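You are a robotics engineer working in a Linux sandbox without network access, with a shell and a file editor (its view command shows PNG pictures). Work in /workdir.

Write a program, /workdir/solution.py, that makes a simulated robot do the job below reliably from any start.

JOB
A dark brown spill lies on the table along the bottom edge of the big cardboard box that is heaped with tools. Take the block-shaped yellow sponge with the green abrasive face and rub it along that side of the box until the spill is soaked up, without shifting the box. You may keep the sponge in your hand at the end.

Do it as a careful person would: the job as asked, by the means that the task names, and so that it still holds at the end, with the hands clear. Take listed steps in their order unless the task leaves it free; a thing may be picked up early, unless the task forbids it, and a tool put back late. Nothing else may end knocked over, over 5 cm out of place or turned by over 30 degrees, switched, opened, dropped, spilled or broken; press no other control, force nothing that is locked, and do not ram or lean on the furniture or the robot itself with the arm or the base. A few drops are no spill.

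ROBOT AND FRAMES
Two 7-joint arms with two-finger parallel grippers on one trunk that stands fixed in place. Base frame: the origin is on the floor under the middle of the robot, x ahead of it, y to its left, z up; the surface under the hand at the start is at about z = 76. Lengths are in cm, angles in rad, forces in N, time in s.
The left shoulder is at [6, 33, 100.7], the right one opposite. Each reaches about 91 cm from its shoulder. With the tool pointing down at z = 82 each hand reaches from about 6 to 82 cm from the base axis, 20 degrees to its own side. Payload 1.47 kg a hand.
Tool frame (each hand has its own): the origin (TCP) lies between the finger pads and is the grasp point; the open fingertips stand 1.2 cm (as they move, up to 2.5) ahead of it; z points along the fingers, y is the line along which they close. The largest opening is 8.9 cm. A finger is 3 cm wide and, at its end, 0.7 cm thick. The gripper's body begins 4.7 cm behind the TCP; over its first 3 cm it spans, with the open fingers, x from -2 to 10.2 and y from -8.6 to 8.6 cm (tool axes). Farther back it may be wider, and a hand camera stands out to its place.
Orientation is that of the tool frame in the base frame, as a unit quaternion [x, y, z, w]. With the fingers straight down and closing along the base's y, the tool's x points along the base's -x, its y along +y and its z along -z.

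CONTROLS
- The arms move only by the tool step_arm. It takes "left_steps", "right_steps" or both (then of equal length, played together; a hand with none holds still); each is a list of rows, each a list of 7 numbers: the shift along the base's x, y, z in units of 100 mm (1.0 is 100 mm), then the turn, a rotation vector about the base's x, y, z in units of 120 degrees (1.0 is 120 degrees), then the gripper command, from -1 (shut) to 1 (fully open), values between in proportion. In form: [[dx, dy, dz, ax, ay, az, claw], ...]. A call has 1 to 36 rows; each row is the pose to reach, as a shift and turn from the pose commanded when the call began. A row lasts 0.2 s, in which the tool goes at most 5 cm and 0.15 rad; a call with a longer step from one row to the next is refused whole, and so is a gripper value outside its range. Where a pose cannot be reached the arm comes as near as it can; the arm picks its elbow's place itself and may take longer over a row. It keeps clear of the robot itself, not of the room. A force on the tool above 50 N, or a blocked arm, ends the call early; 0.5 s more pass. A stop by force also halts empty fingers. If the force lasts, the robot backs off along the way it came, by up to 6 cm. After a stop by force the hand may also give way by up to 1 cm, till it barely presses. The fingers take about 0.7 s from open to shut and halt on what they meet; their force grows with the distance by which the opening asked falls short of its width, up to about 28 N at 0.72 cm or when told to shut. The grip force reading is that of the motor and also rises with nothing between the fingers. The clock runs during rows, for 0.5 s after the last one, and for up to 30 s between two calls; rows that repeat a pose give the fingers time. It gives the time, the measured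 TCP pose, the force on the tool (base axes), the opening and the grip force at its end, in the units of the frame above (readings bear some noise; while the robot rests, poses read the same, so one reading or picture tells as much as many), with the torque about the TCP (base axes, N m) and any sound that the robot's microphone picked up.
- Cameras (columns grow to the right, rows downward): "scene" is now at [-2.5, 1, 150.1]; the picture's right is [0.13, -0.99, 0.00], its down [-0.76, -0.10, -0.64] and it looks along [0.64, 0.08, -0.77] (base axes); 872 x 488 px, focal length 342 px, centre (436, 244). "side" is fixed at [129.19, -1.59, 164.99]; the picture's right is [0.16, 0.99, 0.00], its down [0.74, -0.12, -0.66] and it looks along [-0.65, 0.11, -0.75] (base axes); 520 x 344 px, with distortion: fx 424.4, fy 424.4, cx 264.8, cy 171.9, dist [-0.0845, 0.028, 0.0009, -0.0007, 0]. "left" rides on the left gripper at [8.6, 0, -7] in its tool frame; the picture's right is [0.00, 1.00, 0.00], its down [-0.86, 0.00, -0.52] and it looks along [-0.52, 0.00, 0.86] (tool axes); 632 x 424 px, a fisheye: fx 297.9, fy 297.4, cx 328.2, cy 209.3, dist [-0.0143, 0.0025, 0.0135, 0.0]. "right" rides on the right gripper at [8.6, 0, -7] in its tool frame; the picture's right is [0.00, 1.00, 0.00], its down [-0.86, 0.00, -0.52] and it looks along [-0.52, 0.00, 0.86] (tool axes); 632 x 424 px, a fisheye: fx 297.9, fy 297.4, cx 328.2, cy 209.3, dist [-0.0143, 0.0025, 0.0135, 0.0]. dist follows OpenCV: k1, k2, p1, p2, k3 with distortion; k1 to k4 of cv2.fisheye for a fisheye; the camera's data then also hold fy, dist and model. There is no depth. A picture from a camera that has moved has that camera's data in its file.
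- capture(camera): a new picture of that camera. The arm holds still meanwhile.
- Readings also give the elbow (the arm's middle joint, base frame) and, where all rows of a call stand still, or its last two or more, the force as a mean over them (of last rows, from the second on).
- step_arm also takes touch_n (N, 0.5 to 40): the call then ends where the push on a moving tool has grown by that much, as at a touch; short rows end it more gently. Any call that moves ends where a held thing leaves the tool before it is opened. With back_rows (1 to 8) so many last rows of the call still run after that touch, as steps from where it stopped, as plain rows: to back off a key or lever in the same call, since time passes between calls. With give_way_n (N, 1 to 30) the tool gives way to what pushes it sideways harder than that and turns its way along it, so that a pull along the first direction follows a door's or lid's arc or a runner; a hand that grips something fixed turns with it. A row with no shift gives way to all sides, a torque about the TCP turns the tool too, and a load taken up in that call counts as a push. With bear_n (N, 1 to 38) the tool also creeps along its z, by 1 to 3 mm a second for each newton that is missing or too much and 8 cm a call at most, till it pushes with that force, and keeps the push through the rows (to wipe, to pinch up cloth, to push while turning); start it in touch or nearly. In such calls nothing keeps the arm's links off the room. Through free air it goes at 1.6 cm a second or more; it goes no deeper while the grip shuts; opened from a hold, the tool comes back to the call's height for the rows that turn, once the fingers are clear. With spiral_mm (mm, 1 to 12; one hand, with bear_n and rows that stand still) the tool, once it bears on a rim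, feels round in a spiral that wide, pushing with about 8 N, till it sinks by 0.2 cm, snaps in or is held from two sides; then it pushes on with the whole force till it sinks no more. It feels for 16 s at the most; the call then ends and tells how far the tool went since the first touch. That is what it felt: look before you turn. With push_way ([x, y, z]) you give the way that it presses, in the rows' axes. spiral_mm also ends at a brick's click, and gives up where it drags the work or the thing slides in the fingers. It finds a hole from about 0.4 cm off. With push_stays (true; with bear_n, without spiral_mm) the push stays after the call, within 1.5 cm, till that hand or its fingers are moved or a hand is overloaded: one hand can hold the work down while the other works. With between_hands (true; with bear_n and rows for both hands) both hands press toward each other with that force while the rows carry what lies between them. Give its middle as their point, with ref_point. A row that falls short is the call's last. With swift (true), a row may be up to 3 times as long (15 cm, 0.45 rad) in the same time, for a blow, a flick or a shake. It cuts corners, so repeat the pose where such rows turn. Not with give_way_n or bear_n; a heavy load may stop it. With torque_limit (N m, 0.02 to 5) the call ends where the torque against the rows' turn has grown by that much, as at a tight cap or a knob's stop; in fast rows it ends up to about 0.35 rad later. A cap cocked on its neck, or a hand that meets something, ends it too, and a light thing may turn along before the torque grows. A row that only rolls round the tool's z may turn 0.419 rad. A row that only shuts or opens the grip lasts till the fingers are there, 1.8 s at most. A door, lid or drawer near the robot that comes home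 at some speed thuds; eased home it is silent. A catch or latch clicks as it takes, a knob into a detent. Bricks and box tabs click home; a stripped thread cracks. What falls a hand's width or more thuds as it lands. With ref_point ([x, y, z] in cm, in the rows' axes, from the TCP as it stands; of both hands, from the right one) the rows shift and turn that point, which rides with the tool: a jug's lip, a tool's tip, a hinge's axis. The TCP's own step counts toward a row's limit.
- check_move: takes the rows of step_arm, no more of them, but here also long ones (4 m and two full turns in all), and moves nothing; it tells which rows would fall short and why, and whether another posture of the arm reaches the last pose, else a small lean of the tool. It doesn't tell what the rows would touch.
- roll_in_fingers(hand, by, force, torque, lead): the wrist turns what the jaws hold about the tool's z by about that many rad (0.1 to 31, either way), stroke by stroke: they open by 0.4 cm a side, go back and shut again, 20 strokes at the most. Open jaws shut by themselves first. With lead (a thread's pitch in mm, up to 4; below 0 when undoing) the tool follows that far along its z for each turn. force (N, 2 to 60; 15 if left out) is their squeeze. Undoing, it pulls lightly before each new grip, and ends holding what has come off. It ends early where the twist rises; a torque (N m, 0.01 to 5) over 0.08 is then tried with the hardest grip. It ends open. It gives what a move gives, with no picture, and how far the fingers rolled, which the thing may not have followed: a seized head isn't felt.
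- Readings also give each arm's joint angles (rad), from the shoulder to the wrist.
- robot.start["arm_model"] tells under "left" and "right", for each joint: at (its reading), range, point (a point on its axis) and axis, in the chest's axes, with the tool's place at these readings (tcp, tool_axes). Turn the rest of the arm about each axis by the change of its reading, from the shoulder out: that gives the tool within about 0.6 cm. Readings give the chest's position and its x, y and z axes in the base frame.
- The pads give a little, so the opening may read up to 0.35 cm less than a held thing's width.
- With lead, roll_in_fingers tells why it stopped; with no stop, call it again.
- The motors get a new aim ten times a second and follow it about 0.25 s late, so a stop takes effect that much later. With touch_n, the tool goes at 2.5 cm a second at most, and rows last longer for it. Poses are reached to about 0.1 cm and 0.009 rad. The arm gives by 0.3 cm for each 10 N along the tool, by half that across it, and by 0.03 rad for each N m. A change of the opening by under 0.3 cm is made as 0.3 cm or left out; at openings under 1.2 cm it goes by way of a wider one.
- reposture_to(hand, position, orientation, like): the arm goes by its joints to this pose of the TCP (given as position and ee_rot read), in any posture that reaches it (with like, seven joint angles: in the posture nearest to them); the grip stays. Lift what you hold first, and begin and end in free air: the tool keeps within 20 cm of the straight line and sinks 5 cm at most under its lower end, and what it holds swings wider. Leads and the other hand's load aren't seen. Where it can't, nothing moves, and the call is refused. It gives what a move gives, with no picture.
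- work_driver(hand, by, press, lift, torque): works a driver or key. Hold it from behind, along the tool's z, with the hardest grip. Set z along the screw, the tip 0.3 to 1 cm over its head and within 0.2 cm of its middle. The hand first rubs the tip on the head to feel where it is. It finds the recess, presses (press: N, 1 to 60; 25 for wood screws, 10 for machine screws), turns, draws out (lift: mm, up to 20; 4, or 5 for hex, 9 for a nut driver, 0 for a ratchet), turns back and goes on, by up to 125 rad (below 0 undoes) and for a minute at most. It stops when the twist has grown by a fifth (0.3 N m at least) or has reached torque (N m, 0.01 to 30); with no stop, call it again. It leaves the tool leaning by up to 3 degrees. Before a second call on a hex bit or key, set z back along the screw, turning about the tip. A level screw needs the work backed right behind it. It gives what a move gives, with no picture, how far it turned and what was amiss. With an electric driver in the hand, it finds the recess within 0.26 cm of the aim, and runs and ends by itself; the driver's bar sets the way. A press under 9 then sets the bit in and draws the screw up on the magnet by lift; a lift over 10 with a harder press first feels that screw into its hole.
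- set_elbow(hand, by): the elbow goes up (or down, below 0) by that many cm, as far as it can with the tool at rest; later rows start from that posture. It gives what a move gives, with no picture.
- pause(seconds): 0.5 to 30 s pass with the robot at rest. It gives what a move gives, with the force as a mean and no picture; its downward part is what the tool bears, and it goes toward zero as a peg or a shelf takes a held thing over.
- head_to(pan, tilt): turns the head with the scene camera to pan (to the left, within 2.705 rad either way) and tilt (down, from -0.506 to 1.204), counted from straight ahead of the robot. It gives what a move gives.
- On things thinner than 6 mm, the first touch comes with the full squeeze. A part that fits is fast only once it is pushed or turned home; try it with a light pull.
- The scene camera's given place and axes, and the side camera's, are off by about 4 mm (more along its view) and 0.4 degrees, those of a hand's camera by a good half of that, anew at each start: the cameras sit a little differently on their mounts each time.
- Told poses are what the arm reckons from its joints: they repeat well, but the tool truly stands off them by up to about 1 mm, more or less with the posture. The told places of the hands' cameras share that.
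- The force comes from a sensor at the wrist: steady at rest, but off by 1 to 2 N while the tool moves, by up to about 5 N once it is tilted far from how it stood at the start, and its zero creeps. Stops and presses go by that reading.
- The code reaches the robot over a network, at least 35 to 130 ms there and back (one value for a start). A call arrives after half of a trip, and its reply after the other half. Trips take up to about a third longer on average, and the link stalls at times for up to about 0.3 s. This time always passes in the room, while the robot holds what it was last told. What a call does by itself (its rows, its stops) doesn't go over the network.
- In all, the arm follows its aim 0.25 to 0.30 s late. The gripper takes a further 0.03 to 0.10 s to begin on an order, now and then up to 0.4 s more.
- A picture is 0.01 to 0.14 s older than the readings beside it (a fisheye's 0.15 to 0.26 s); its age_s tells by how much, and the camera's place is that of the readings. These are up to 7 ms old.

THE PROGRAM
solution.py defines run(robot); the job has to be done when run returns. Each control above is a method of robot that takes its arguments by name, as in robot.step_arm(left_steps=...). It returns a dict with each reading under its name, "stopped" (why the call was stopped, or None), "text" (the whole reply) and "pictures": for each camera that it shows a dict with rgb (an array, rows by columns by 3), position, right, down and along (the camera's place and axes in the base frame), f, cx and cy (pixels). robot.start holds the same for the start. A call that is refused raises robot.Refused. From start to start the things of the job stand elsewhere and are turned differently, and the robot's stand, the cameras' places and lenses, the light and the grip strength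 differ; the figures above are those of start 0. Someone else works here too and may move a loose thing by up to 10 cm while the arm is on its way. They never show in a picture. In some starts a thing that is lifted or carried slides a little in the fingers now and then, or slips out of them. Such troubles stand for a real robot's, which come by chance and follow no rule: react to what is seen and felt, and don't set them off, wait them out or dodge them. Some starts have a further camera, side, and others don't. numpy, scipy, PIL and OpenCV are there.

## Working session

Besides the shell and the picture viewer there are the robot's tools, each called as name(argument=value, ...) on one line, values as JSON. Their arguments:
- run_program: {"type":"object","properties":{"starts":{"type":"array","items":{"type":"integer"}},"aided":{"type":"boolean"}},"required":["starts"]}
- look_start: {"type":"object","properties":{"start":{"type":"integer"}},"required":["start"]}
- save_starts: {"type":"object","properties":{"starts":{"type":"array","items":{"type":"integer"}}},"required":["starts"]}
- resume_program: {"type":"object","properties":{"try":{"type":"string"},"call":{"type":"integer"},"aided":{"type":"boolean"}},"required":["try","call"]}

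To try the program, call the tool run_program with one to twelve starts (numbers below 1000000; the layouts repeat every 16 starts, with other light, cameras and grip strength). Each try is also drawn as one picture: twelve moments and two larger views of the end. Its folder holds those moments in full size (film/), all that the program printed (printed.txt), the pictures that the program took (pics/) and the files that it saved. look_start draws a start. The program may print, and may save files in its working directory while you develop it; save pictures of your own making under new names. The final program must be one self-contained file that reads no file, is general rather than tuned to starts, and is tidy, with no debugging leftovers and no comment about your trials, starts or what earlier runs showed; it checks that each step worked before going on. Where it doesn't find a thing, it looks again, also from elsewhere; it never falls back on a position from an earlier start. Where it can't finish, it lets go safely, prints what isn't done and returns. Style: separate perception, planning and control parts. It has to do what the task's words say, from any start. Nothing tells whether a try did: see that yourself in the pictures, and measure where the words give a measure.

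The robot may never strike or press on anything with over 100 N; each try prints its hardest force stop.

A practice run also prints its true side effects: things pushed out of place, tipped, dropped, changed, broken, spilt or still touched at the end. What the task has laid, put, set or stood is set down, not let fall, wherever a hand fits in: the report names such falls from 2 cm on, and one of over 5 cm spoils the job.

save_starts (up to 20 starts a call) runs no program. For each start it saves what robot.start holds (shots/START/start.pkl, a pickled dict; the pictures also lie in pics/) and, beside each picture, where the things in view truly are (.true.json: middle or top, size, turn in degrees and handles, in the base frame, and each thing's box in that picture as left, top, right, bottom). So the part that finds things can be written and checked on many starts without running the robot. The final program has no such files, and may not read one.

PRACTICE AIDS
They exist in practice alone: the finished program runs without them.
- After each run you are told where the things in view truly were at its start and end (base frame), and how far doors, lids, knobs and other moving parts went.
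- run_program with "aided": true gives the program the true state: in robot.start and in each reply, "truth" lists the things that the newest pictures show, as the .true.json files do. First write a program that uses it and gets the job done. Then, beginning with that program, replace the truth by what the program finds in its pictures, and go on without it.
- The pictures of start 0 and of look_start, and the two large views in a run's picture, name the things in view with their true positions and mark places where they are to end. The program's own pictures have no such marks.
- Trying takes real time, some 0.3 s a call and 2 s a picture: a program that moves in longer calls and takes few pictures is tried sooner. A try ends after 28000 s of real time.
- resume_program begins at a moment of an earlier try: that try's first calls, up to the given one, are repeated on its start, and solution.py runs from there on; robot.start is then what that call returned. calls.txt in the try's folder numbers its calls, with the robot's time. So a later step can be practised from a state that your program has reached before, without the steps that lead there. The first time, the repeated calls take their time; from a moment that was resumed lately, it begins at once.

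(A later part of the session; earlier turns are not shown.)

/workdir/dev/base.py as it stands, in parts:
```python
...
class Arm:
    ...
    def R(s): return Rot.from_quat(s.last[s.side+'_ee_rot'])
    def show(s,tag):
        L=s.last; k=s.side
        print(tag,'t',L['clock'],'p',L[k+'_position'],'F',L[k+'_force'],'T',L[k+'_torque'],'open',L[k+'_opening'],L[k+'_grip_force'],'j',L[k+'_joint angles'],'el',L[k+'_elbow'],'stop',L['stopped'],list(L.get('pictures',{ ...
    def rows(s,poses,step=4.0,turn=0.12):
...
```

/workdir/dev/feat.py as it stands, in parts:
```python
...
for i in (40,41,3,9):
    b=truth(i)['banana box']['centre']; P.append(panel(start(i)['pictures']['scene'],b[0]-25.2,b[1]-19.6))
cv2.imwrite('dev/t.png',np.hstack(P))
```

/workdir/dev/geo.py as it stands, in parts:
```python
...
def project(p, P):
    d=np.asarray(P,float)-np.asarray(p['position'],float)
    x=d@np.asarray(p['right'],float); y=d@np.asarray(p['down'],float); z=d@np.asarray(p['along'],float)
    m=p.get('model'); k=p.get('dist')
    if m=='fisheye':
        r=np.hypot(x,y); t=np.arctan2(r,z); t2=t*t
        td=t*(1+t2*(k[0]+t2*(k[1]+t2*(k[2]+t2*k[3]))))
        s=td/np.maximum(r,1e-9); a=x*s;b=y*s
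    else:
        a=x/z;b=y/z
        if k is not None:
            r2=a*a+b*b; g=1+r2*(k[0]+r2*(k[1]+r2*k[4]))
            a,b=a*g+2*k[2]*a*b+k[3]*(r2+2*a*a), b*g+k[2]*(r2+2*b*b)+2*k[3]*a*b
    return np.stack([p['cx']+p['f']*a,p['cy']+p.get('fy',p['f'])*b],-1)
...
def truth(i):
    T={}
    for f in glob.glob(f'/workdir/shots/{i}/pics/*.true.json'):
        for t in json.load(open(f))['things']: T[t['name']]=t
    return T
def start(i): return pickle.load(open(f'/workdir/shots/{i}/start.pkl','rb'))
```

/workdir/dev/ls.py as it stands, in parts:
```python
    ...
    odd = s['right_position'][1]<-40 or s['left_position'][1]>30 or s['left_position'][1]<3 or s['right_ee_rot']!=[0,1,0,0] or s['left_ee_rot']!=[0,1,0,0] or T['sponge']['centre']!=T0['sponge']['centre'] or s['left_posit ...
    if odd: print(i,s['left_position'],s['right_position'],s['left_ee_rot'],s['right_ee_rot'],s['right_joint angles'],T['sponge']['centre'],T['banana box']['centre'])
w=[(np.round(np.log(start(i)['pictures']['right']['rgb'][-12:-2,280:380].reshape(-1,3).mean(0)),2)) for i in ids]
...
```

View /workdir/dev/t.png

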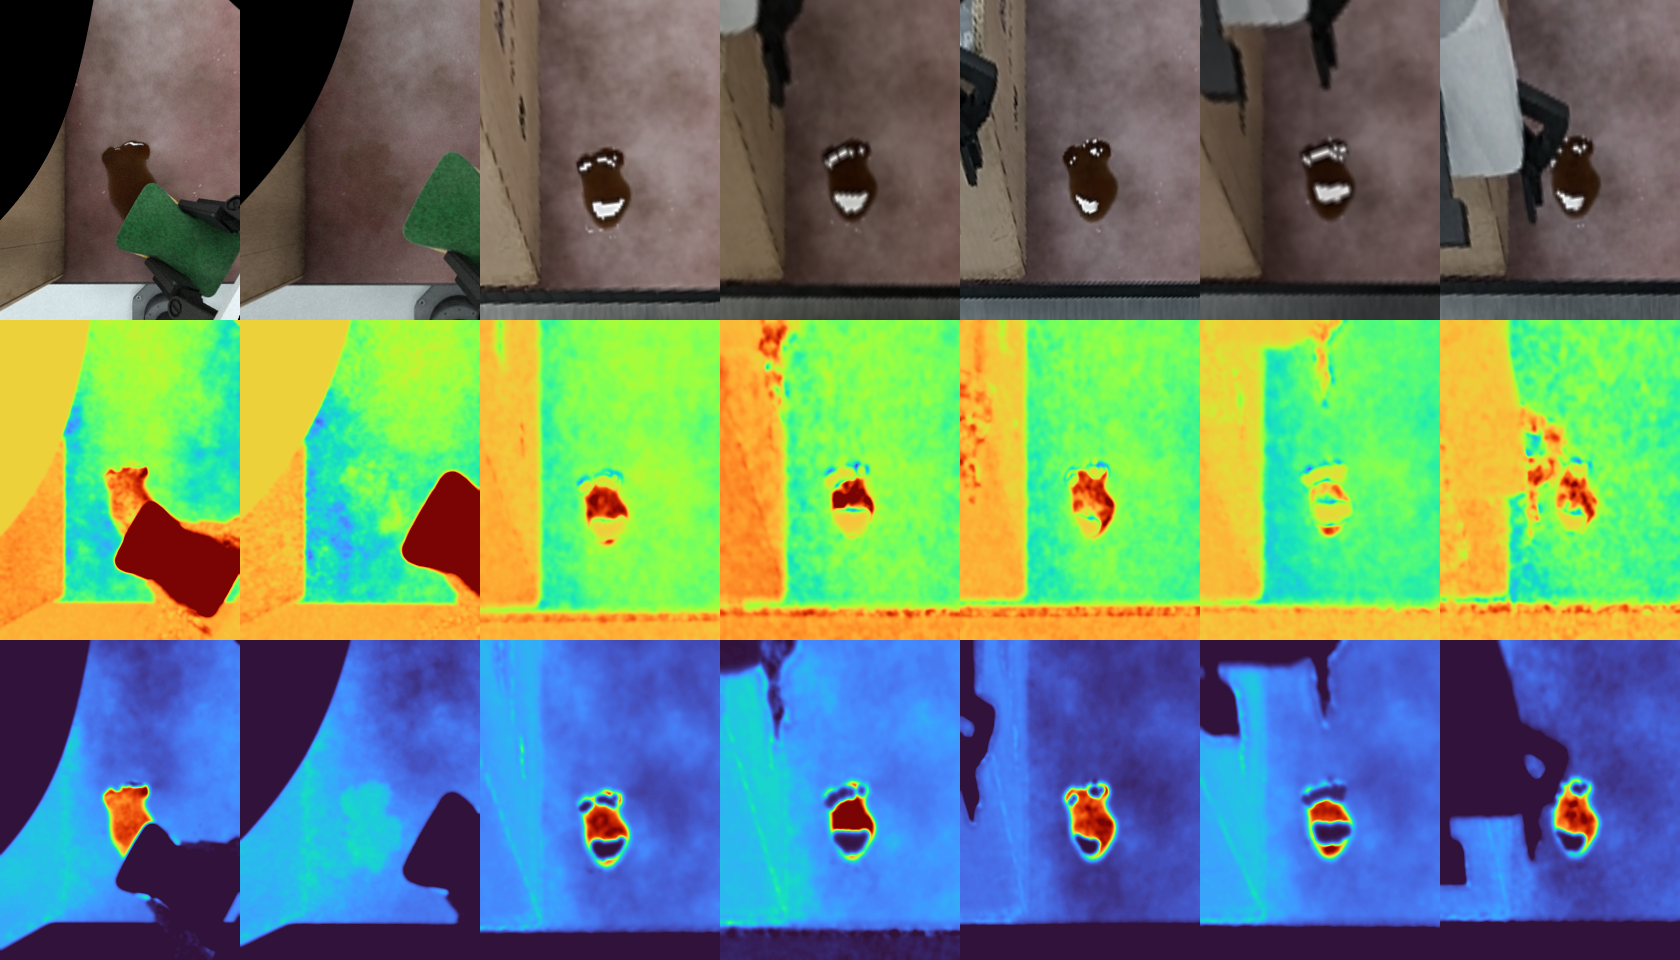

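```bash
cd /workdir; cat > solution.py <<'E'
"""Soak up the spill beside the cardboard box with the sponge.

The arm on the open side of the box pinches the sponge across its width with the tool leaning
forward. That lean stretches the reach, keeps the wrist away from the box and makes the hand
camera look straight down. The sponge is then rubbed to and fro along the box, lightly pressed,
until no brown is left and more rubbing changes nothing.

Lengths are in cm, angles in rad and forces in N, all in the base frame.
"""
from typing import NamedTuple

import cv2
import numpy as np
from scipy.optimize import least_squares
from scipy.spatial.transform import Rotation

TABLE_Z = 76.0
UP = np.array([0.0, 0.0, 1.0])


class Setback(Exception):
    """A step did not work out."""


def unit(heading):
    return np.stack([np.cos(heading), np.sin(heading)], axis=-1)


def bearing(vector):
    return float(np.arctan2(vector[1], vector[0]))


def wrap(angle, period=2 * np.pi):
    return (angle + period / 2) % period - period / 2


def level(xy, z=0.0):
    return np.array([xy[0], xy[1], z])


def distance(a, b):
    return float(np.linalg.norm(np.subtract(a, b)))


# ---------------------------------------------------------------------------------------------
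# Perception
# ---------------------------------------------------------------------------------------------

WORKSPACE_CENTRE = np.array([65.0, 0.0])
WORKSPACE_RADIUS = 55.0
FISHEYE_RIM = np.radians(63)
CORNER_RADIUS = 0.6
USUAL_THICKNESS = 3.0
COMPASS = unit(np.linspace(0, 2 * np.pi, 36, endpoint=False))


class Outline(NamedTuple):
    """A thing's convex silhouette on a level plane, cast from a camera's eye."""
    points: np.ndarray
    eye: np.ndarray


class Block(NamedTuple):
    """The sponge as it lies; heading is that of its length."""
    centre: np.ndarray
    heading: float
    length: float
    width: float
    height: float

    def extent(self, directions):
        """How far the rounded footprint reaches from its centre in these directions."""
        along = np.abs(directions @ unit(self.heading))
        across = np.abs(directions @ unit(self.heading + np.pi / 2))
        return ((self.length / 2 - CORNER_RADIUS) * along
                + (self.width / 2 - CORNER_RADIUS) * across + CORNER_RADIUS)


class Wall(NamedTuple):
    """The bottom edge of the box's side; the normal points away from the box."""
    point: np.ndarray
    normal: np.ndarray

    def gap(self, points):
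        return (points[..., :2] - self.point) @ self.normal


class Site(NamedTuple):
    """The outline of the spill and the side of the box that it lies along."""
    spill: np.ndarray
    wall: Wall

    @property
    def centre(self):
        return (self.spill.min(axis=0) + self.spill.max(axis=0)) / 2


class Colours:
    """Colour classes from ratios of the channels, which shade leaves much as they are."""

    def __init__(self, log_rgb):
        red_green = log_rgb[..., 0] - log_rgb[..., 1]
        green_blue = log_rgb[..., 1] - log_rgb[..., 2]
        self.light = log_rgb.mean(axis=-1)
        self.warmth = red_green + green_blue
        self.pinkness = red_green - green_blue
        self.green = (red_green < -0.17) & (green_blue > 0.1) & (self.light > 3.0)
        self.yellow = (green_blue > 0.5) & (red_green < 0.33) & (self.light > 3.4)
        self.brown = ((self.warmth > 0.85) & (red_green > 0.35) & (green_blue > 0.3)
                      & (self.light < 4.25))
        self.table = (self.pinkness > 0.03) & (self.warmth < 0.75)


class View:
    """A white-balanced picture together with its camera model."""

    def __init__(self, picture):
        self.camera = picture
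        self.eye = np.asarray(picture["position"], float)
        log_rgb = np.log(cv2.GaussianBlur(picture["rgb"].astype(np.float32), (0, 0), 0.8) + 4)
        self.log_rgb = log_rgb - self._cast(log_rgb)

    @staticmethod
    def _cast(log_rgb):
        """The colour cast, read off the brightest of the nearly grey pixels."""
        samples = log_rgb[::3, ::3].reshape(-1, 3)
        grey = samples[(np.ptp(samples, axis=1) < 0.27) & (samples.max(axis=1) < np.log(250))]
        if len(grey) == 0:
            return np.zeros(3, np.float32)
        light = grey.mean(axis=1, keepdims=True)
        return np.median((grey - light)[light[:, 0] >= np.percentile(light, 85)], axis=0)

    def pixels(self, points):
        """The columns and rows that show these points; negative where out of the lens's field."""
        camera = self.camera
        x, y, z = ((points - self.eye) @ np.asarray(camera[axis], float)
                   for axis in ("right", "down", "along"))
        radius = np.maximum(np.hypot(x, y), 1e-9)
        angle = np.arctan2(radius, z)
        if camera.get("model") == "fisheye":
            bend = 1 + sum(k * angle ** (2 * i + 2) for i, k in enumerate(camera["dist"]))
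            scale = angle * bend / radius
        else:
            scale = 1 / np.maximum(z, 1e-3)
        columns = camera["cx"] + camera["f"] * scale * x
        rows = camera["cy"] + camera.get("fy", camera["f"]) * scale * y
        return [np.where(angle < FISHEYE_RIM, at, -9).astype(np.float32) for at in (columns, rows)]

    def colours(self, grid, z=TABLE_Z):
        """The colours seen at a grid of places on a level plane; NaN outside the picture."""
        columns, rows = self.pixels(np.dstack([grid, np.full(grid.shape[:2], z)]))
        return Colours(cv2.remap(self.log_rgb, columns, rows, cv2.INTER_LINEAR,
                                 borderValue=(np.nan,) * 3))


class Patch:
    """A square of a level plane, redrawn from a view as if seen from straight above."""

    def __init__(self, view, centre, radius, z=TABLE_Z):
        self.cell = max(0.1, radius / 220)
        ticks = np.arange(-radius, radius, self.cell)
        self.xy = centre + np.dstack(np.meshgrid(ticks, ticks, indexing="ij"))
        self.colours = view.colours(self.xy, z)

    def grown(self, mask, by):
        away = cv2.distanceTransform((~mask).astype(np.uint8), cv2.DIST_L2, 5)
        return away * self.cell <= by

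    def area(self, mask):
        return np.count_nonzero(mask) * self.cell ** 2

    def regions(self, mask, bridge, least_area):
        """The mask's pieces, with gaps up to the bridge's width counted as joined."""
        _, labels = cv2.connectedComponents(self.grown(mask, bridge / 2).astype(np.uint8))
        areas = np.bincount(labels[mask], minlength=1) * self.cell ** 2
        return [mask & (labels == label) for label in np.flatnonzero(areas >= least_area)]

    def cleaned(self, mask):
        """The mask without specks and hairlines."""
        return cv2.morphologyEx(mask.astype(np.uint8), cv2.MORPH_OPEN, np.ones((3, 3))) > 0


def hull(points):
    return cv2.convexHull(points.astype(np.float32))[:, 0].astype(float)


def bounding_block(points, height):
    centre, (first, second), degrees = cv2.minAreaRect(points.astype(np.float32))
    heading = np.radians(degrees) + (np.pi / 2 if second > first else 0)
    return Block(np.array(centre), heading, max(first, second), min(first, second), height)


def find_sponge(view, centre=WORKSPACE_CENTRE, radius=WORKSPACE_RADIUS, z=TABLE_Z):
    """The outline of the most sponge-like green and yellow blob, or None."""
    patch = Patch(view, centre, radius, z)
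    colours = patch.colours
    best, best_score = None, 12.0
    for region in patch.regions(patch.cleaned(colours.green | colours.yellow), 0.4, 12.0):
        points = hull(patch.xy[region])
        box = bounding_block(points, 0.0)
        solid = patch.area(region) > 0.55 * box.length * box.width
        sized = 2.5 < box.width < 14 and 5 < box.length < 18
        on_table = colours.table[patch.grown(region, 2.5) & ~patch.grown(region, 1.0)].mean() > 0.25
        score = patch.area(region & colours.green) + 0.25 * patch.area(region & ~colours.green)
        if solid and sized and on_table and score > best_score:
            best, best_score = Outline(points, view.eye), score
    return best


def fit_block(outlines):
    """The block on the table that casts these outlines, and the misfit that is left.

    Two outlines from different places fix the height; one alone leaves it near the usual.
    """
    extents = [(outline.points @ COMPASS.T).max(axis=0) for outline in outlines]

    def misfits(values):
        block = Block(values[:2], *values[2:])
        foot = COMPASS @ block.centre + block.extent(COMPASS)
        errors = [[0.1 * (block.height - USUAL_THICKNESS)]]
        for outline, extent in zip(outlines, extents):
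            nadir, eye_height = COMPASS @ outline.eye[:2], outline.eye[2] - TABLE_Z
            top = nadir + (foot - nadir) * eye_height / max(eye_height - block.height, 1.0)
            errors.append(np.maximum(foot, top) - extent)
        return np.concatenate(errors)

    box = bounding_block(outlines[-1].points, USUAL_THICKNESS)
    fits = [least_squares(misfits, [*box.centre, box.heading + turn, *box[2:]])
            for turn in (0.0, np.pi / 3, -np.pi / 3)]
    fit = min(fits, key=lambda result: result.cost)
    heading, length, width, height = fit.x[2:]
    if width > length:
        heading, length, width = heading + np.pi / 2, width, length
    return Block(fit.x[:2], heading, length, width, height), float(np.sqrt(np.mean(fit.fun ** 2)))


def find_puddles(view, centre, radius):
    """The outlines of dark brown puddles on the table with their glare, largest first."""
    patch = Patch(view, centre, radius)
    colours = patch.colours
    if not colours.table.any():
        return []
    brown = patch.cleaned(colours.brown)
    glare = (colours.light > np.median(colours.light[colours.table]) + 0.5) & ~colours.table
    found = []
    for region in patch.regions(brown, 3.0, 0.5):
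        region = region | (glare & patch.grown(region, 1.5))
        around = patch.grown(region, 3.0) & ~patch.grown(region, 1.5) & np.isfinite(colours.light)
        if around.any() and colours.table[around].mean() > 0.6:
            found.append((patch.area(region), hull(patch.xy[region])))
    return [points for _, points in sorted(found, key=lambda item: -item[0])]


def find_wall(view, origin):
    """The straight edge where the pink table turns into cardboard around origin, or None."""
    cell, band = 0.1, 10
    rays = unit(np.radians(np.arange(0, 360, 2.0)))
    grid = origin + rays[:, None] * np.arange(1.0, 26.0, cell)[:, None]
    colours = view.colours(grid)

    def before_and_after(values):
        means = np.lib.stride_tricks.sliding_window_view(values, band, axis=1).mean(axis=-1)
        return means[:, :-band], means[:, band:]

    pink_before, pink_after = before_and_after(colours.pinkness)
    warm_before, warm_after = before_and_after(colours.warmth)
    cardboard = ((warm_after > np.maximum(0.18, warm_before - 0.1)) & (warm_after < 0.85)
                 & (np.abs(pink_after + 0.03) < 0.2))
    step = np.where(cardboard & (pink_before > 0.05), pink_before - pink_after, 0.0)
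    places = grid[np.arange(len(rays)), step.argmax(axis=1) + band][step.max(axis=1) > 0.1]
    if len(places) < 20:
        return None

    offsets = places @ rays[:90].T
    agree = np.abs(offsets[:, None] - offsets[None]) < 0.4
    anchor, normal = np.unravel_index(agree.sum(axis=0).argmax(), offsets.shape)
    on_edge = agree[:, anchor, normal]
    for _ in range(3):
        point = places[on_edge].mean(axis=0)
        along, normal = np.linalg.svd(places[on_edge] - point)[2]
        on_edge = np.abs((places - point) @ normal) < 0.35
        if on_edge.sum() < 20:
            return None
    if np.ptp(places[on_edge] @ along) < 12:
        return None
    return Wall(point, normal * np.sign((origin - point) @ normal))


def find_site(view, centre=WORKSPACE_CENTRE, radius=WORKSPACE_RADIUS):
    """The puddle that has a cardboard wall beside it, or None."""
    for puddle in find_puddles(view, centre, radius):
        if cv2.contourArea(puddle.astype(np.float32)) > 4:
            wall = find_wall(view, puddle.mean(axis=0))
            if wall is not None and wall.gap(puddle).min() > -1:
                return Site(puddle, wall)
    return None


def tint_map(view, site):
    """How brown the table looks on and around the spill's place; NaN where it is hidden."""
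    patch = Patch(view, site.centre, 16.0)
    colours = patch.colours
    beyond = (patch.xy @ COMPASS.T - (site.spill @ COMPASS.T).max(axis=0)).max(axis=-1)
    hidden = patch.grown(patch.cleaned(colours.green | colours.yellow), 1.0)
    shown = (beyond < 2.5) & (site.wall.gap(patch.xy) > 1.0) & ~hidden
    return np.where(shown, colours.warmth, np.nan)


def tint_change(before, after):
    """The largest local change between two tint maps, beyond any change they share all over."""
    change = after - before
    shown = np.isfinite(change)
    if not shown.any():
        return np.inf
    change = np.where(shown, change - np.median(change[shown]), 0.0)
    return float(np.abs(cv2.GaussianBlur(change, (0, 0), 6)).max())


# ---------------------------------------------------------------------------------------------
# Planning
# ---------------------------------------------------------------------------------------------

LEANS = np.radians([35, 42, 50])
FULL_OPENING = 8.9
TIP_AHEAD = 2.3
FINGER_HALF_WIDTH = 1.5
PINCH_AHEAD = 0.5
TIP_ABOVE_TABLE = 0.9
DEEPEST_PINCH = 4.0
REACH_SPARE = 2.0
WALL_GAP = 1.6
HEAP_GAP = 6.0
CARRY_LIFT = 4.5
LOOKOUT_GAP = 13.0
LANE_OVERLAP = 3.0
LANE_SPACING = 1.6

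# Corners of the fingertips, the finger links, the camera and the wrist, in the tool frame.
HAND_SHAPE = np.array([(x, side * y, z) for side in (-1, 1) for x, y, z in (
    (1.5, 5.2, 2.0), (-1.5, 5.2, 2.0), (2, 8.6, -4.7), (-2, 8.6, -4.7), (2, 8.6, -7.7),
    (-2, 8.6, -7.7), (10.2, 1.8, -4.7), (10.2, 1.8, -9), (6, 6, -25), (-6, 6, -25))])


class Pose(NamedTuple):
    position: np.ndarray
    rotation: Rotation

    def shifted(self, by):
        return Pose(self.position + by, self.rotation)

    @property
    def heading(self):
        """The level direction of the camera's side of the hand."""
        return bearing(self.rotation.as_matrix()[:, 0])

    @property
    def lean(self):
        return float(np.arcsin(np.clip(self.rotation.as_matrix()[2, 0], -1, 1)))


def leaning(position, heading, lean):
    """The pose whose fingers point down and, by lean, towards heading, with the camera on top."""
    return Pose(np.asarray(position, float), Rotation.from_euler("ZYX", [heading, -lean, np.pi]))


def tip_drop(lean):
    """How far the lowest corner of the fingertips lies under the TCP."""
    return TIP_AHEAD * np.cos(lean) + FINGER_HALF_WIDTH * np.sin(lean)


class Reach:
    """What an arm can reach, from the lengths of its links."""

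    def __init__(self, model, chest):
        joints = np.array(model["point"])
        self.shoulder = joints[0] + chest
        self.span = distance(joints[3], joints[1]) + distance(joints[5], joints[3])
        wrist_to_tool = np.array(model["tcp"]) - joints[5]
        self.hand_length = abs(wrist_to_tool @ np.array(model["axis"][6]))
        self.wrist_offset = np.sqrt(wrist_to_tool @ wrist_to_tool - self.hand_length ** 2)

    def spare(self, pose):
        """How much farther the arm could stretch at this pose."""
        tool_z = pose.rotation.apply(UP)
        to_wrist = pose.position - self.hand_length * tool_z - self.shoulder
        along = to_wrist @ tool_z
        across = distance(to_wrist, along * tool_z)
        return self.span - np.hypot(along, across - self.wrist_offset)

    def bearing_to(self, xy):
        return bearing(xy - self.shoulder[:2])


def intrusion(pose, wall):
    """How far the hand comes too near the box, whose heap may hang over the rim."""
    corners = pose.position + pose.rotation.apply(HAND_SHAPE)
    needed = np.interp(corners[:, 2] - TABLE_Z, [17.0, 22.0], [WALL_GAP, HEAP_GAP])
    return float((needed - wall.gap(corners)).max())


def kept_clear(pose, wall):
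    if wall is None:
        return pose
    return pose.shifted(level(wall.normal) * max(0.0, intrusion(pose, wall)))


def straight_path(start, goal, step, turn=0.11):
    """Evenly spaced poses after start, up to goal."""
    shift = goal.position - start.position
    swing = (goal.rotation * start.rotation.inv()).as_rotvec()
    count = int(np.ceil(max(np.linalg.norm(shift) / step, np.linalg.norm(swing) / turn, 1)))
    return [Pose(start.position + part * shift, Rotation.from_rotvec(part * swing) * start.rotation)
            for part in np.arange(1, count + 1) / count]


def plan_grasp(block, reach, wall):
    """The most upright pose that pinches the block across its width, or None."""
    depth = min(block.height - TIP_ABOVE_TABLE, DEEPEST_PINCH)
    outward = reach.bearing_to(block.centre)
    nearer_way = outward + wrap(block.heading - outward, np.pi)
    other_way = nearer_way - np.copysign(np.pi, nearer_way - outward)
    for lean in LEANS:
        for heading in (nearer_way, other_way):
            pose = leaning(level(block.centre - PINCH_AHEAD * unit(heading),
                                 TABLE_Z + block.height - depth + tip_drop(lean)), heading, lean)
            spare = min(reach.spare(pose), reach.spare(pose.shifted(CARRY_LIFT * UP)))
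            if (abs(heading - outward) < np.radians(110) and spare > REACH_SPARE
                    and intrusion(pose, wall) < WALL_GAP / 2):
                return pose
    return None


def plan_drag(block, reach):
    """The pose that puts the shut fingertips on the block's top, to pull it nearer."""
    heading, lean = reach.bearing_to(block.centre), LEANS[-1]
    return leaning(level(block.centre - 1.5 * unit(heading),
                         TABLE_Z + block.height + tip_drop(lean)), heading, lean)


def plan_viewpoints(pose):
    """Two poses on the way in to pose whose pictures show the sponge with some parallax."""
    back = -level(unit(pose.heading))
    return [pose.shifted(10 * back + 13 * UP), pose.shifted(2 * back + 8 * UP)]


def plan_survey(site, reach):
    """A pose from which the hand camera sees the whole spill and the box's bottom edge."""
    outward = reach.bearing_to(site.centre)
    heading = outward + wrap(bearing(-site.wall.normal) - outward) / 2
    return leaning(level(site.centre + 12 * site.wall.normal - 3 * unit(heading), TABLE_Z + 19),
                   heading, LEANS[0])


class Rubbing(NamedTuple):
    """Strokes as pairs of end poses, and a pose beside them from which to look at the spill."""
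    strokes: list
    lookout: Pose


def plan_rubbing(site, block, grasp, reach):
    """Lanes along the box that cover the spill, with the sponge as square to it as reach allows."""
    wall = site.wall
    along = unit(bearing(wall.normal) + np.pi / 2)
    along = along * np.sign(along @ (site.centre - reach.shoulder[:2]))
    gaps, stations = wall.gap(site.spill), (site.spill - wall.point) @ along
    facing = bearing(-wall.normal)
    easier = np.sign(wrap(reach.bearing_to(site.centre) - facing))

    def pose_at(station, gap, heading):
        centre = wall.point + station * along + gap * wall.normal
        return leaning(level(centre - PINCH_AHEAD * unit(heading), grasp.position[2]),
                       heading, grasp.lean)

    for heading in facing + easier * np.radians([25, 35, 45, 55]):
        half = block._replace(heading=heading).extent(wall.normal)
        inner = max(gaps.min() - LANE_OVERLAP, WALL_GAP) + half
        inner += max(0.0, intrusion(pose_at(0.0, inner, heading), wall))
        outer = max(gaps.max() + LANE_OVERLAP - half, inner)
        lanes = np.linspace(inner, outer, int(np.ceil((outer - inner) / LANE_SPACING)) + 1)
        strokes = [[pose_at(station, gap, heading)
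                    for station in (stations.min() - 1, stations.max() + 1)]
                   for gap in (lanes.mean(), *lanes)]
        if min(reach.spare(pose) for stroke in strokes for pose in stroke) > REACH_SPARE:
            lookout = pose_at((site.centre - wall.point) @ along,
                              wall.gap(site.centre) + LOOKOUT_GAP, heading)
            return Rubbing(strokes, lookout.shifted(CARRY_LIFT * UP))
    raise Setback("the spill is out of reach")


# ---------------------------------------------------------------------------------------------
# Control
# ---------------------------------------------------------------------------------------------

MOST_ROWS = 36
TOUCH_FORCE = 3.0
HOLD_FORCE = 1.5


class Arm:
    """One arm with its gripper and camera."""

    def __init__(self, robot, side):
        self.robot, self.side = robot, side
        self.readings = robot.start
        self.model = robot.start["arm_model"][side]
        self.reach = Reach(self.model, np.array(robot.start["chest position"]))
        self.claw = 1.0

    def read(self, name):
        return self.readings[f"{self.side}_{name}"]

    @property
    def pose(self):
        return Pose(np.array(self.read("position"), float), Rotation.from_quat(self.read("ee_rot")))

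    @property
    def holds_something(self):
        return self.claw < 1 and self.read("opening") > 1 and self.read("grip_force") > HOLD_FORCE

    def look(self):
        return View(self.robot.capture(camera=self.side)["pictures"][self.side])

    def _step(self, rows, **options):
        rows = [[*map(float, row), self.claw] for row in rows]
        self.readings = self.robot.step_arm(**{f"{self.side}_steps": rows}, **options)
        return self.readings["stopped"]

    def _play(self, path, **options):
        """Go through the poses; returns why the arm stopped early, or None."""
        for first in range(0, len(path), MOST_ROWS):
            now = self.pose
            rows = [[*(pose.position - now.position) / 10,
                     *(pose.rotation * now.rotation.inv()).as_rotvec() / np.radians(120)]
                    for pose in path[first:first + MOST_ROWS]]
            stopped = self._step(rows, **options)
            if stopped:
                return stopped
        return None

    def _check_arrival(self, goal, stopped):
        if stopped:
            raise Setback(f"a move was cut short: {stopped}")
        now = self.pose
        if (distance(now.position, goal.position) > 1.2
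                or (goal.rotation * now.rotation.inv()).magnitude() > 0.08):
            raise Setback("the hand did not get to its pose")

    def move(self, goal, wall=None, step=3.0):
        """Go straight through free air, swerving only as far as the box demands."""
        path = [kept_clear(pose, wall) for pose in straight_path(self.pose, goal, step)]
        self._check_arrival(path[-1], self._play(path))

    def lower(self, z):
        """Go down to z or to a light touch; returns whether it touched."""
        now = self.pose
        goal = Pose(level(now.position, z), now.rotation)
        return bool(self._play(straight_path(now, goal, 0.5), touch_n=TOUCH_FORCE))

    def slide(self, goals, force, step):
        """Go through the goals' places while pressing down with force."""
        path = [self.pose]
        for goal in goals:
            path += straight_path(
                path[-1], Pose(level(goal.position, path[0].position[2]), goal.rotation), step)
        stopped = self._play(path[1:], bear_n=force, push_way=[0, 0, -1])
        now = self.pose
        self._check_arrival(Pose(level(path[-1].position, now.position[2]), now.rotation), stopped)

    def set_opening(self, width):
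        self.claw = float(np.clip(2 * width / FULL_OPENING - 1, -1, 1))
        self._step([[0] * 6] * 4)

    def draw_back(self):
        """Pull the hand straight back from the table's things, then up before its shoulder."""
        now = self.pose
        rest = self.reach.shoulder * [1, 0.9, 1] + [26, 0, 9]
        self.move(now.shifted([min(0.0, rest[0] - now.position[0]), 0, 0]))
        self.move(Pose(rest, now.rotation))

    def turn_camera_forward(self):
        """Roll the hand round the way that brings its last joint towards mid-range."""
        now = self.pose
        joint = self.read("joint angles")[6]
        joint_axis_z = np.sign(self.model["axis"][6][2])
        way = -np.sign(joint * joint_axis_z)
        turn = way * (-way * now.heading % (2 * np.pi)) if abs(joint) > 1 else -now.heading
        for part in (0.5, 1.0):
            self.move(leaning(now.position + part * np.array([14, 0, -6]),
                              now.heading + part * turn, part * LEANS[0]))


class Head:
    def __init__(self, robot):
        self.robot = robot
        self.eye = np.asarray(robot.start["pictures"]["scene"]["position"], float)

    def look_at(self, xy):
        ray = level(xy, TABLE_Z) - self.eye
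        self.robot.head_to(pan=bearing(ray), tilt=float(np.arctan2(-ray[2], np.hypot(*ray[:2]))))
        return View(self.robot.capture(camera="scene")["pictures"]["scene"])


# ---------------------------------------------------------------------------------------------
# The job
# ---------------------------------------------------------------------------------------------

ATTEMPTS = 8
MOST_ROUNDS = 6
SQUEEZE = 0.75
RUB_FORCE = 6.0
DRAG_FORCE = 4.0
STEADY_TINT = 0.05


class Job:
    def __init__(self, robot):
        self.robot = robot
        self.head = Head(robot)
        self.arms = {side: Arm(robot, side) for side in ("left", "right")}
        self.arm = None
        self.site = None
        self.sponge = None
        self.grasp = None
        self.surveyed = False
        self.soaked_up = False

    @property
    def wall(self):
        return self.site.wall if self.site else None

    def get_ready(self):
        """Clear the view, find the spill and bring out the arm on the open side of the box."""
        for arm in self.arms.values():
            arm.draw_back()
        for view in self.distant_views():
            self.site = self.site or find_site(view)
            outline = None if self.sponge else find_sponge(view)
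            if outline:
                self.sponge = fit_block([outline])[0]
            if self.site:
                break
        else:
            raise Setback("no spill was found beside a cardboard box")
        self.arm = self.arms["left" if self.wall.normal[1] > 0 else "right"]
        self.arm.turn_camera_forward()

    def distant_views(self):
        for aside in (0, 30, -30):
            yield self.head.look_at(WORKSPACE_CENTRE + [0, aside])
        for arm in self.arms.values():
            yield View(self.robot.start["pictures"][arm.side])
            yield arm.look()

    def survey(self):
        """Measure the spill and the box's edge from near by."""
        pose = plan_survey(self.site, self.arm.reach)
        for aside in (0, -6, 6):
            self.arm.move(pose.shifted(aside * level(unit(pose.heading + np.pi / 2))), self.wall)
            site = find_site(self.arm.look(), self.site.centre, 20.0)
            if site:
                self.site, self.surveyed = site, True
                return
        raise Setback("the spill could not be made out from near by")

    def search_sponge(self):
        """Look over the table from several places until the sponge shows."""
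        reach = self.arm.reach
        for ahead, inward in ((42, 8), (50, 24), (46, -10), (60, 10)):
            place = reach.shoulder + [ahead, -inward * np.sign(reach.shoulder[1]), 2]
            self.arm.move(leaning(place, reach.bearing_to(place[:2]), LEANS[0]), self.wall)
            outline = find_sponge(self.arm.look()) or find_sponge(self.head.look_at(WORKSPACE_CENTRE))
            if outline:
                return fit_block([outline])[0]
        raise Setback("the sponge is nowhere to be seen")

    def measure_sponge(self):
        """Close in on the sponge until two pictures agree on where and how it lies."""
        for _ in range(6):
            guess = self.sponge or self.search_sponge()
            aim = (plan_grasp(guess, self.arm.reach, self.wall) or plan_drag(guess, self.arm.reach))
            outlines = []
            for viewpoint in plan_viewpoints(aim):
                self.arm.move(viewpoint, self.wall)
                outline = find_sponge(self.arm.look(), guess.centre, 22.0)
                self.sponge = fit_block([outline])[0] if outline else None
                if not outline or distance(self.sponge.centre, guess.centre) > 4:
                    break
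                outlines.append(outline)
            else:
                block, misfit = fit_block(outlines)
                print("DBG block", block, misfit)
                if misfit < 0.25 and 1.5 < block.height < 10 and 2 < block.width < FULL_OPENING - 1:
                    self.sponge = block
                    return
        raise Setback("the sponge could not be measured")

    def drag_sponge(self):
        """Pull a sponge that can't be pinched where it lies towards the open table by the spill."""
        arm = self.arm
        pose = kept_clear(plan_drag(self.sponge, arm.reach), self.wall)
        way = self.site.centre + (LOOKOUT_GAP + 5) * self.wall.normal - self.sponge.centre
        way *= min(1.0, 16 / np.linalg.norm(way))
        arm.set_opening(0)
        arm.move(pose.shifted(2 * UP))
        if not arm.lower(pose.position[2] - 1.5):
            raise Setback("the fingertips did not meet the sponge")
        arm.slide([pose.shifted(level(way))], DRAG_FORCE, 1.0)
        arm.move(arm.pose.shifted(6 * UP), self.wall)
        arm.set_opening(FULL_OPENING)
        self.sponge = self.sponge._replace(centre=self.sponge.centre + way)

    def take_sponge(self):
        arm = self.arm
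        for _ in range(3):
            self.measure_sponge()
            self.grasp = plan_grasp(self.sponge, arm.reach, self.wall)
            if self.grasp:
                break
            self.drag_sponge()
        else:
            raise Setback("the sponge can't be got at")
        arm.move(self.grasp.shifted(6 * UP), self.wall)
        arm.move(self.grasp.shifted(3.5 * UP))
        if arm.lower(self.grasp.position[2]) and arm.pose.position[2] > self.grasp.position[2] + 0.4:
            raise Setback("a finger met something on the way down")
        self.check_seat(arm.look())
        arm.set_opening(SQUEEZE * self.sponge.width)
        arm.move(arm.pose.shifted(2.5 * UP), self.wall, step=1.0)
        self.check_grip()

    def check_grip(self):
        if not self.arm.holds_something:
            raise Setback("the sponge is not in the fingers")

    def check_seat(self, view):
        """Make sure that the picture shows the sponge squarely between the fingers."""
        pose = self.arm.pose
        centre = pose.position[:2] + PINCH_AHEAD * unit(pose.heading)
        top = pose.position[2] - self.grasp.position[2] + TABLE_Z + self.sponge.height
        outline = find_sponge(view, centre, 14.0, top)
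        if outline is None:
            raise Setback("the sponge is not between the fingers")
        seen = bounding_block(outline.points, self.sponge.height)
        print("DBG seat", np.round(seen.centre - centre, 2), round(wrap(seen.heading - pose.heading, np.pi), 3), round(seen.length, 2), round(seen.width, 2))
        if (distance(seen.centre, centre) > 1.2 or abs(seen.length / self.sponge.length - 1) > 0.2
                or abs(wrap(seen.heading - pose.heading, np.pi)) > 0.2):
            raise Setback("the sponge sits askew in the fingers")

    def inspect(self):
        """Look at the spill's place from beside it; returns the puddles there and its tint map."""
        arm = self.arm
        arm.move(plan_rubbing(self.site, self.sponge, self.grasp, arm.reach).lookout, self.wall, 2.0)
        self.check_grip()
        view = arm.look()
        self.check_seat(view)
        puddles = [puddle for puddle in find_puddles(view, self.site.centre, 16.0)
                   if self.wall.gap(puddle).min() > 0]
        wall = find_wall(view, self.site.centre)
        print("DBG wall", wall, len(puddles))
        if wall and abs(wall.gap(self.site.centre) - self.wall.gap(self.site.centre)) > 1:
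            self.site = self.site._replace(wall=wall)
        return puddles, tint_map(view, self.site)

    def rub(self):
        """Rub to and fro along each lane."""
        arm = self.arm
        strokes = plan_rubbing(self.site, self.sponge, self.grasp, arm.reach).strokes
        arm.move(strokes[0][0].shifted(2.5 * UP), self.wall, 2.0)
        if not arm.lower(self.grasp.position[2] - 0.7):
            raise Setback("the sponge did not meet the table")
        for near, far in strokes:
            self.check_grip()
            arm.slide([near, far, near], RUB_FORCE, 1.2)
            print("DBG rub", arm.read("position"), arm.read("force"), arm.read("grip_force"), arm.read("joint angles"))
            if arm.pose.position[2] - tip_drop(self.grasp.lean) < TABLE_Z + 0.15:
                raise Setback("the sponge has ridden up between the fingers")
        arm.move(arm.pose.shifted(2.5 * UP + level(self.wall.normal)), self.wall, 1.0)

    def soak_up(self):
        """Rub until nothing brown is left and a further round no longer changes the table."""
        puddles, tint = self.inspect()
        for _ in range(MOST_ROUNDS):
            self.site = self.site._replace(spill=hull(np.vstack([self.site.spill, *puddles])))
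            self.rub()
            before, (puddles, tint) = tint, self.inspect()
            print("DBG tint", tint_change(before, tint))
            if not puddles and tint_change(before, tint) < STEADY_TINT:
                self.soaked_up = True
                return
        raise Setback("rubbing does not take up all of the spill")

    def let_go(self):
        """Set down whatever the hand holds, open it and lift it clear."""
        arm = self.arm
        if arm.holds_something:
            if arm.read("force")[2] < TOUCH_FORCE:
                arm.lower(TABLE_Z + tip_drop(arm.pose.lean) + 0.2)
            self.sponge = self.sponge._replace(centre=arm.pose.position[:2])
        elif self.grasp:
            self.sponge = self.sponge and self.sponge._replace(centre=arm.pose.position[:2])
        self.grasp = None
        arm.set_opening(FULL_OPENING)
        now = arm.pose
        arm.move(now.shifted(max(0.0, TABLE_Z + 14 - now.position[2]) * UP), self.wall, 1.5)

    def carry_out(self):
        self.get_ready()
        for _ in range(ATTEMPTS):
            try:
                if not self.surveyed:
                    self.survey()
                    print("DBG site", self.site.centre, self.wall, self.wall.gap(self.site.spill).min(), self.wall.gap(self.site.spill).max())
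                self.take_sponge()
                print("DBG grasp", self.grasp.position, self.grasp.heading, self.grasp.lean, self.arm.read("joint angles"))
                self.soak_up()
                return
            except (Setback, self.robot.Refused) as setback:
                print(f"Setback: {setback}.")
                self.let_go()
        raise Setback("too many setbacks")


def run(robot):
    job = Job(robot)
    try:
        job.carry_out()
        print("Done: the spill is soaked up; the sponge stays in the hand, clear of the box.")
    except (Setback, robot.Refused) as setback:
        print(f"Not done: the spill is not known to be soaked up ({setback}).")
E
cat > dev/offline.py <<'E'
import sys,os,time; sys.path[:0]=['dev','.']
from geo import start,truth
import numpy as np, solution as S
np.set_printoptions(precision=2,suppress=True)
def tsponge(T):
    c=np.array(T['sponge']['corners'])[:,:2]; e=max([c[1]-c[0],c[2]-c[1]],key=np.linalg.norm)
    return np.array(T['sponge']['centre'][:2]),np.arctan2(e[1],e[0])
ids=sorted(int(x) for x in os.listdir('shots')); R={}
t=time.time()
for i in ids:
    s=start(i);T=truth(i);b=T['banana box']['centre'];x0=b[0]-25.2; y0=b[1]-19.6; c,h=tsponge(T)
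    for cam in ('scene','left','right'):
        v=S.View(s['pictures'][cam])
        o=S.find_sponge(v)
        if o is None: R.setdefault((cam,'nosponge'),[]).append(i)
        else:
            B,m=S.fit_block([o]); e=S.distance(B.centre,c)
            if e>3: R.setdefault((cam,'badsponge'),[]).append((i,round(e,1)))
            else: R.setdefault((cam,'sp'),[]).append([e,np.degrees(S.wrap(B.heading-h,np.pi)),B.length,B.width,B.height,m])
        site=S.find_site(v)
        if site is None: R.setdefault((cam,'nosite'),[]).append(i)
        else:
            e=site.centre-[x0+12,y0-8]; g=site.wall.gap(np.array([x0+12,y0])); a=np.degrees(S.bearing(site.wall.normal))+90
            if np.linalg.norm(e)>4 or abs(g)>3 or abs(a)>6: R.setdefault((cam,'badsite'),[]).append((i,e,round(g,1),round(a)))
            else: R.setdefault((cam,'site'),[]).append([*e,g,a,*np.ptp(site.spill,axis=0)])
for k,v in sorted(R.items()):
    if k[1] in('sp','site'): v=np.array(v); print(k,len(v),v.min(0),np.median(v,0),v.max(0))
    else: print(k,v)
print((time.time()-t)/len(ids)/3)
E
python3 dev/offline.py
```

```text
('left', 'badsite') [(7, array([-0.02, -0.55]), np.float64(-2.0), -9), (24, array([0.1 , 0.08]), np.float64(-1.0), -7), (25, array([ 0.23, -0.42]), np.float64(-1.8), -8), (27, array([ 0.48, -0.8 ]), np.float64(-3.5), -16), (28, array([ 0.23, -0.17]), np.float64(-3.3), -17), (38, array([ 0.1 , -0.05]), np.float64(-2.8), -15), (39, array([0.1 , 0.08]), np.float64(-1.4), -7), (44, array([ 0.1, -0.3]), np.float64(-3.4), -17), (54, array([-0.27, -0.3 ]), np.float64(-4.1), -20)]
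('left', 'badsponge') [(1, 25.9), (9, 38.4), (21, 3.1), (25, 4.0), (36, 24.0), (38, 42.7), (43, 35.2), (49, 25.4), (53, 4.2), (54, 41.1)]
('left', 'nosite') [41]
('left', 'nosponge') [7, 20, 33, 39]
('left', 'site') 46 [-2.4  -0.92 -0.66 -2.5   4.5   5.  ] [-0.02 -0.42 -0.12 -0.17  9.25  5.75] [0.6  0.08 0.27 0.5  9.75 6.25]
('left', 'sp') 42 [  0.16 -21.88   4.82   2.2    0.65   0.05] [ 0.86 -0.19  8.92  5.96  2.81  0.09] [ 2.5   3.53 12.32  7.92  5.39  0.61]
('right', 'badsponge') [(23, 38.4)]
('right', 'nosite') [0, 3, 16, 18, 20, 26, 32, 36, 42, 43, 47, 48, 53]
('right', 'site') 43 [-1.52 -2.67 -1.   -1.2   5.75  1.75] [-0.02 -0.55 -0.21 -0.26  8.75  5.  ] [0.73 0.83 1.11 0.49 9.75 6.25]
('right', 'sp') 55 [ 0.09 -7.89  4.07  3.08 -0.    0.03] [ 0.4  -0.34  9.05  5.9   2.87  0.07] [ 2.74  7.56 13.97  6.36  4.99  0.37]
('scene', 'nosite') [1, 15, 29, 31, 33, 43, 53]
('scene', 'site') 49 [-1.77 -1.67 -1.2  -0.81  3.75  4.25] [-0.02 -0.3   0.07 -0.05  7.    5.25] [2.85 0.83 1.35 0.7  9.5  5.5 ]
('scene', 'sp') 56 [ 0.09 -3.57  7.32  5.39  0.27  0.04] [ 0.71 -0.63  9.06  5.94  2.79  0.08] [ 2.39  3.03 11.98  7.13  4.18  0.16]
0.06787197078977313
```

```bash
cd /workdir; python3 - <<'E'
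s=open('solution.py').read()
s=s.replace('''    if np.ptp(places[on_edge] @ along) < 12:
        return None
    return Wall(point, normal * np.sign((origin - point) @ normal))
''','''    wall = Wall(point, normal * np.sign((origin - point) @ normal))
    foot_in_sight = wall.gap(view.eye) > 3
    return wall if foot_in_sight and np.ptp(places[on_edge] @ along) > 12 else None
''')
s=s.replace('''        score = patch.area(region & colours.green) + 0.25 * patch.area(region & ~colours.green)
''','''        score = patch.area(region & colours.green) + 0.25 * patch.area(region & ~colours.green)
        if radius == WORKSPACE_RADIUS and patch.area(region & colours.green) < 2:
            continue
''')
open('solution.py','w').write(s)
E
python3 dev/offline.py | grep -E 'bad|no'
```

```text
('left', 'badsponge') [(21, 3.1), (25, 4.0), (53, 4.2)]
('left', 'nosite') [1, 4, 6, 7, 9, 11, 12, 13, 17, 22, 23, 24, 25, 27, 28, 29, 35, 38, 39, 40, 41, 44, 45, 51, 52, 54]
('left', 'nosponge') [1, 7, 9, 20, 33, 36, 38, 39, 43, 49, 54]
('right', 'nosite') [0, 3, 16, 18, 20, 26, 32, 36, 42, 43, 47, 48, 53]
('right', 'nosponge') [23]
('scene', 'nosite') [1, 15, 29, 31, 33, 43, 53]
```

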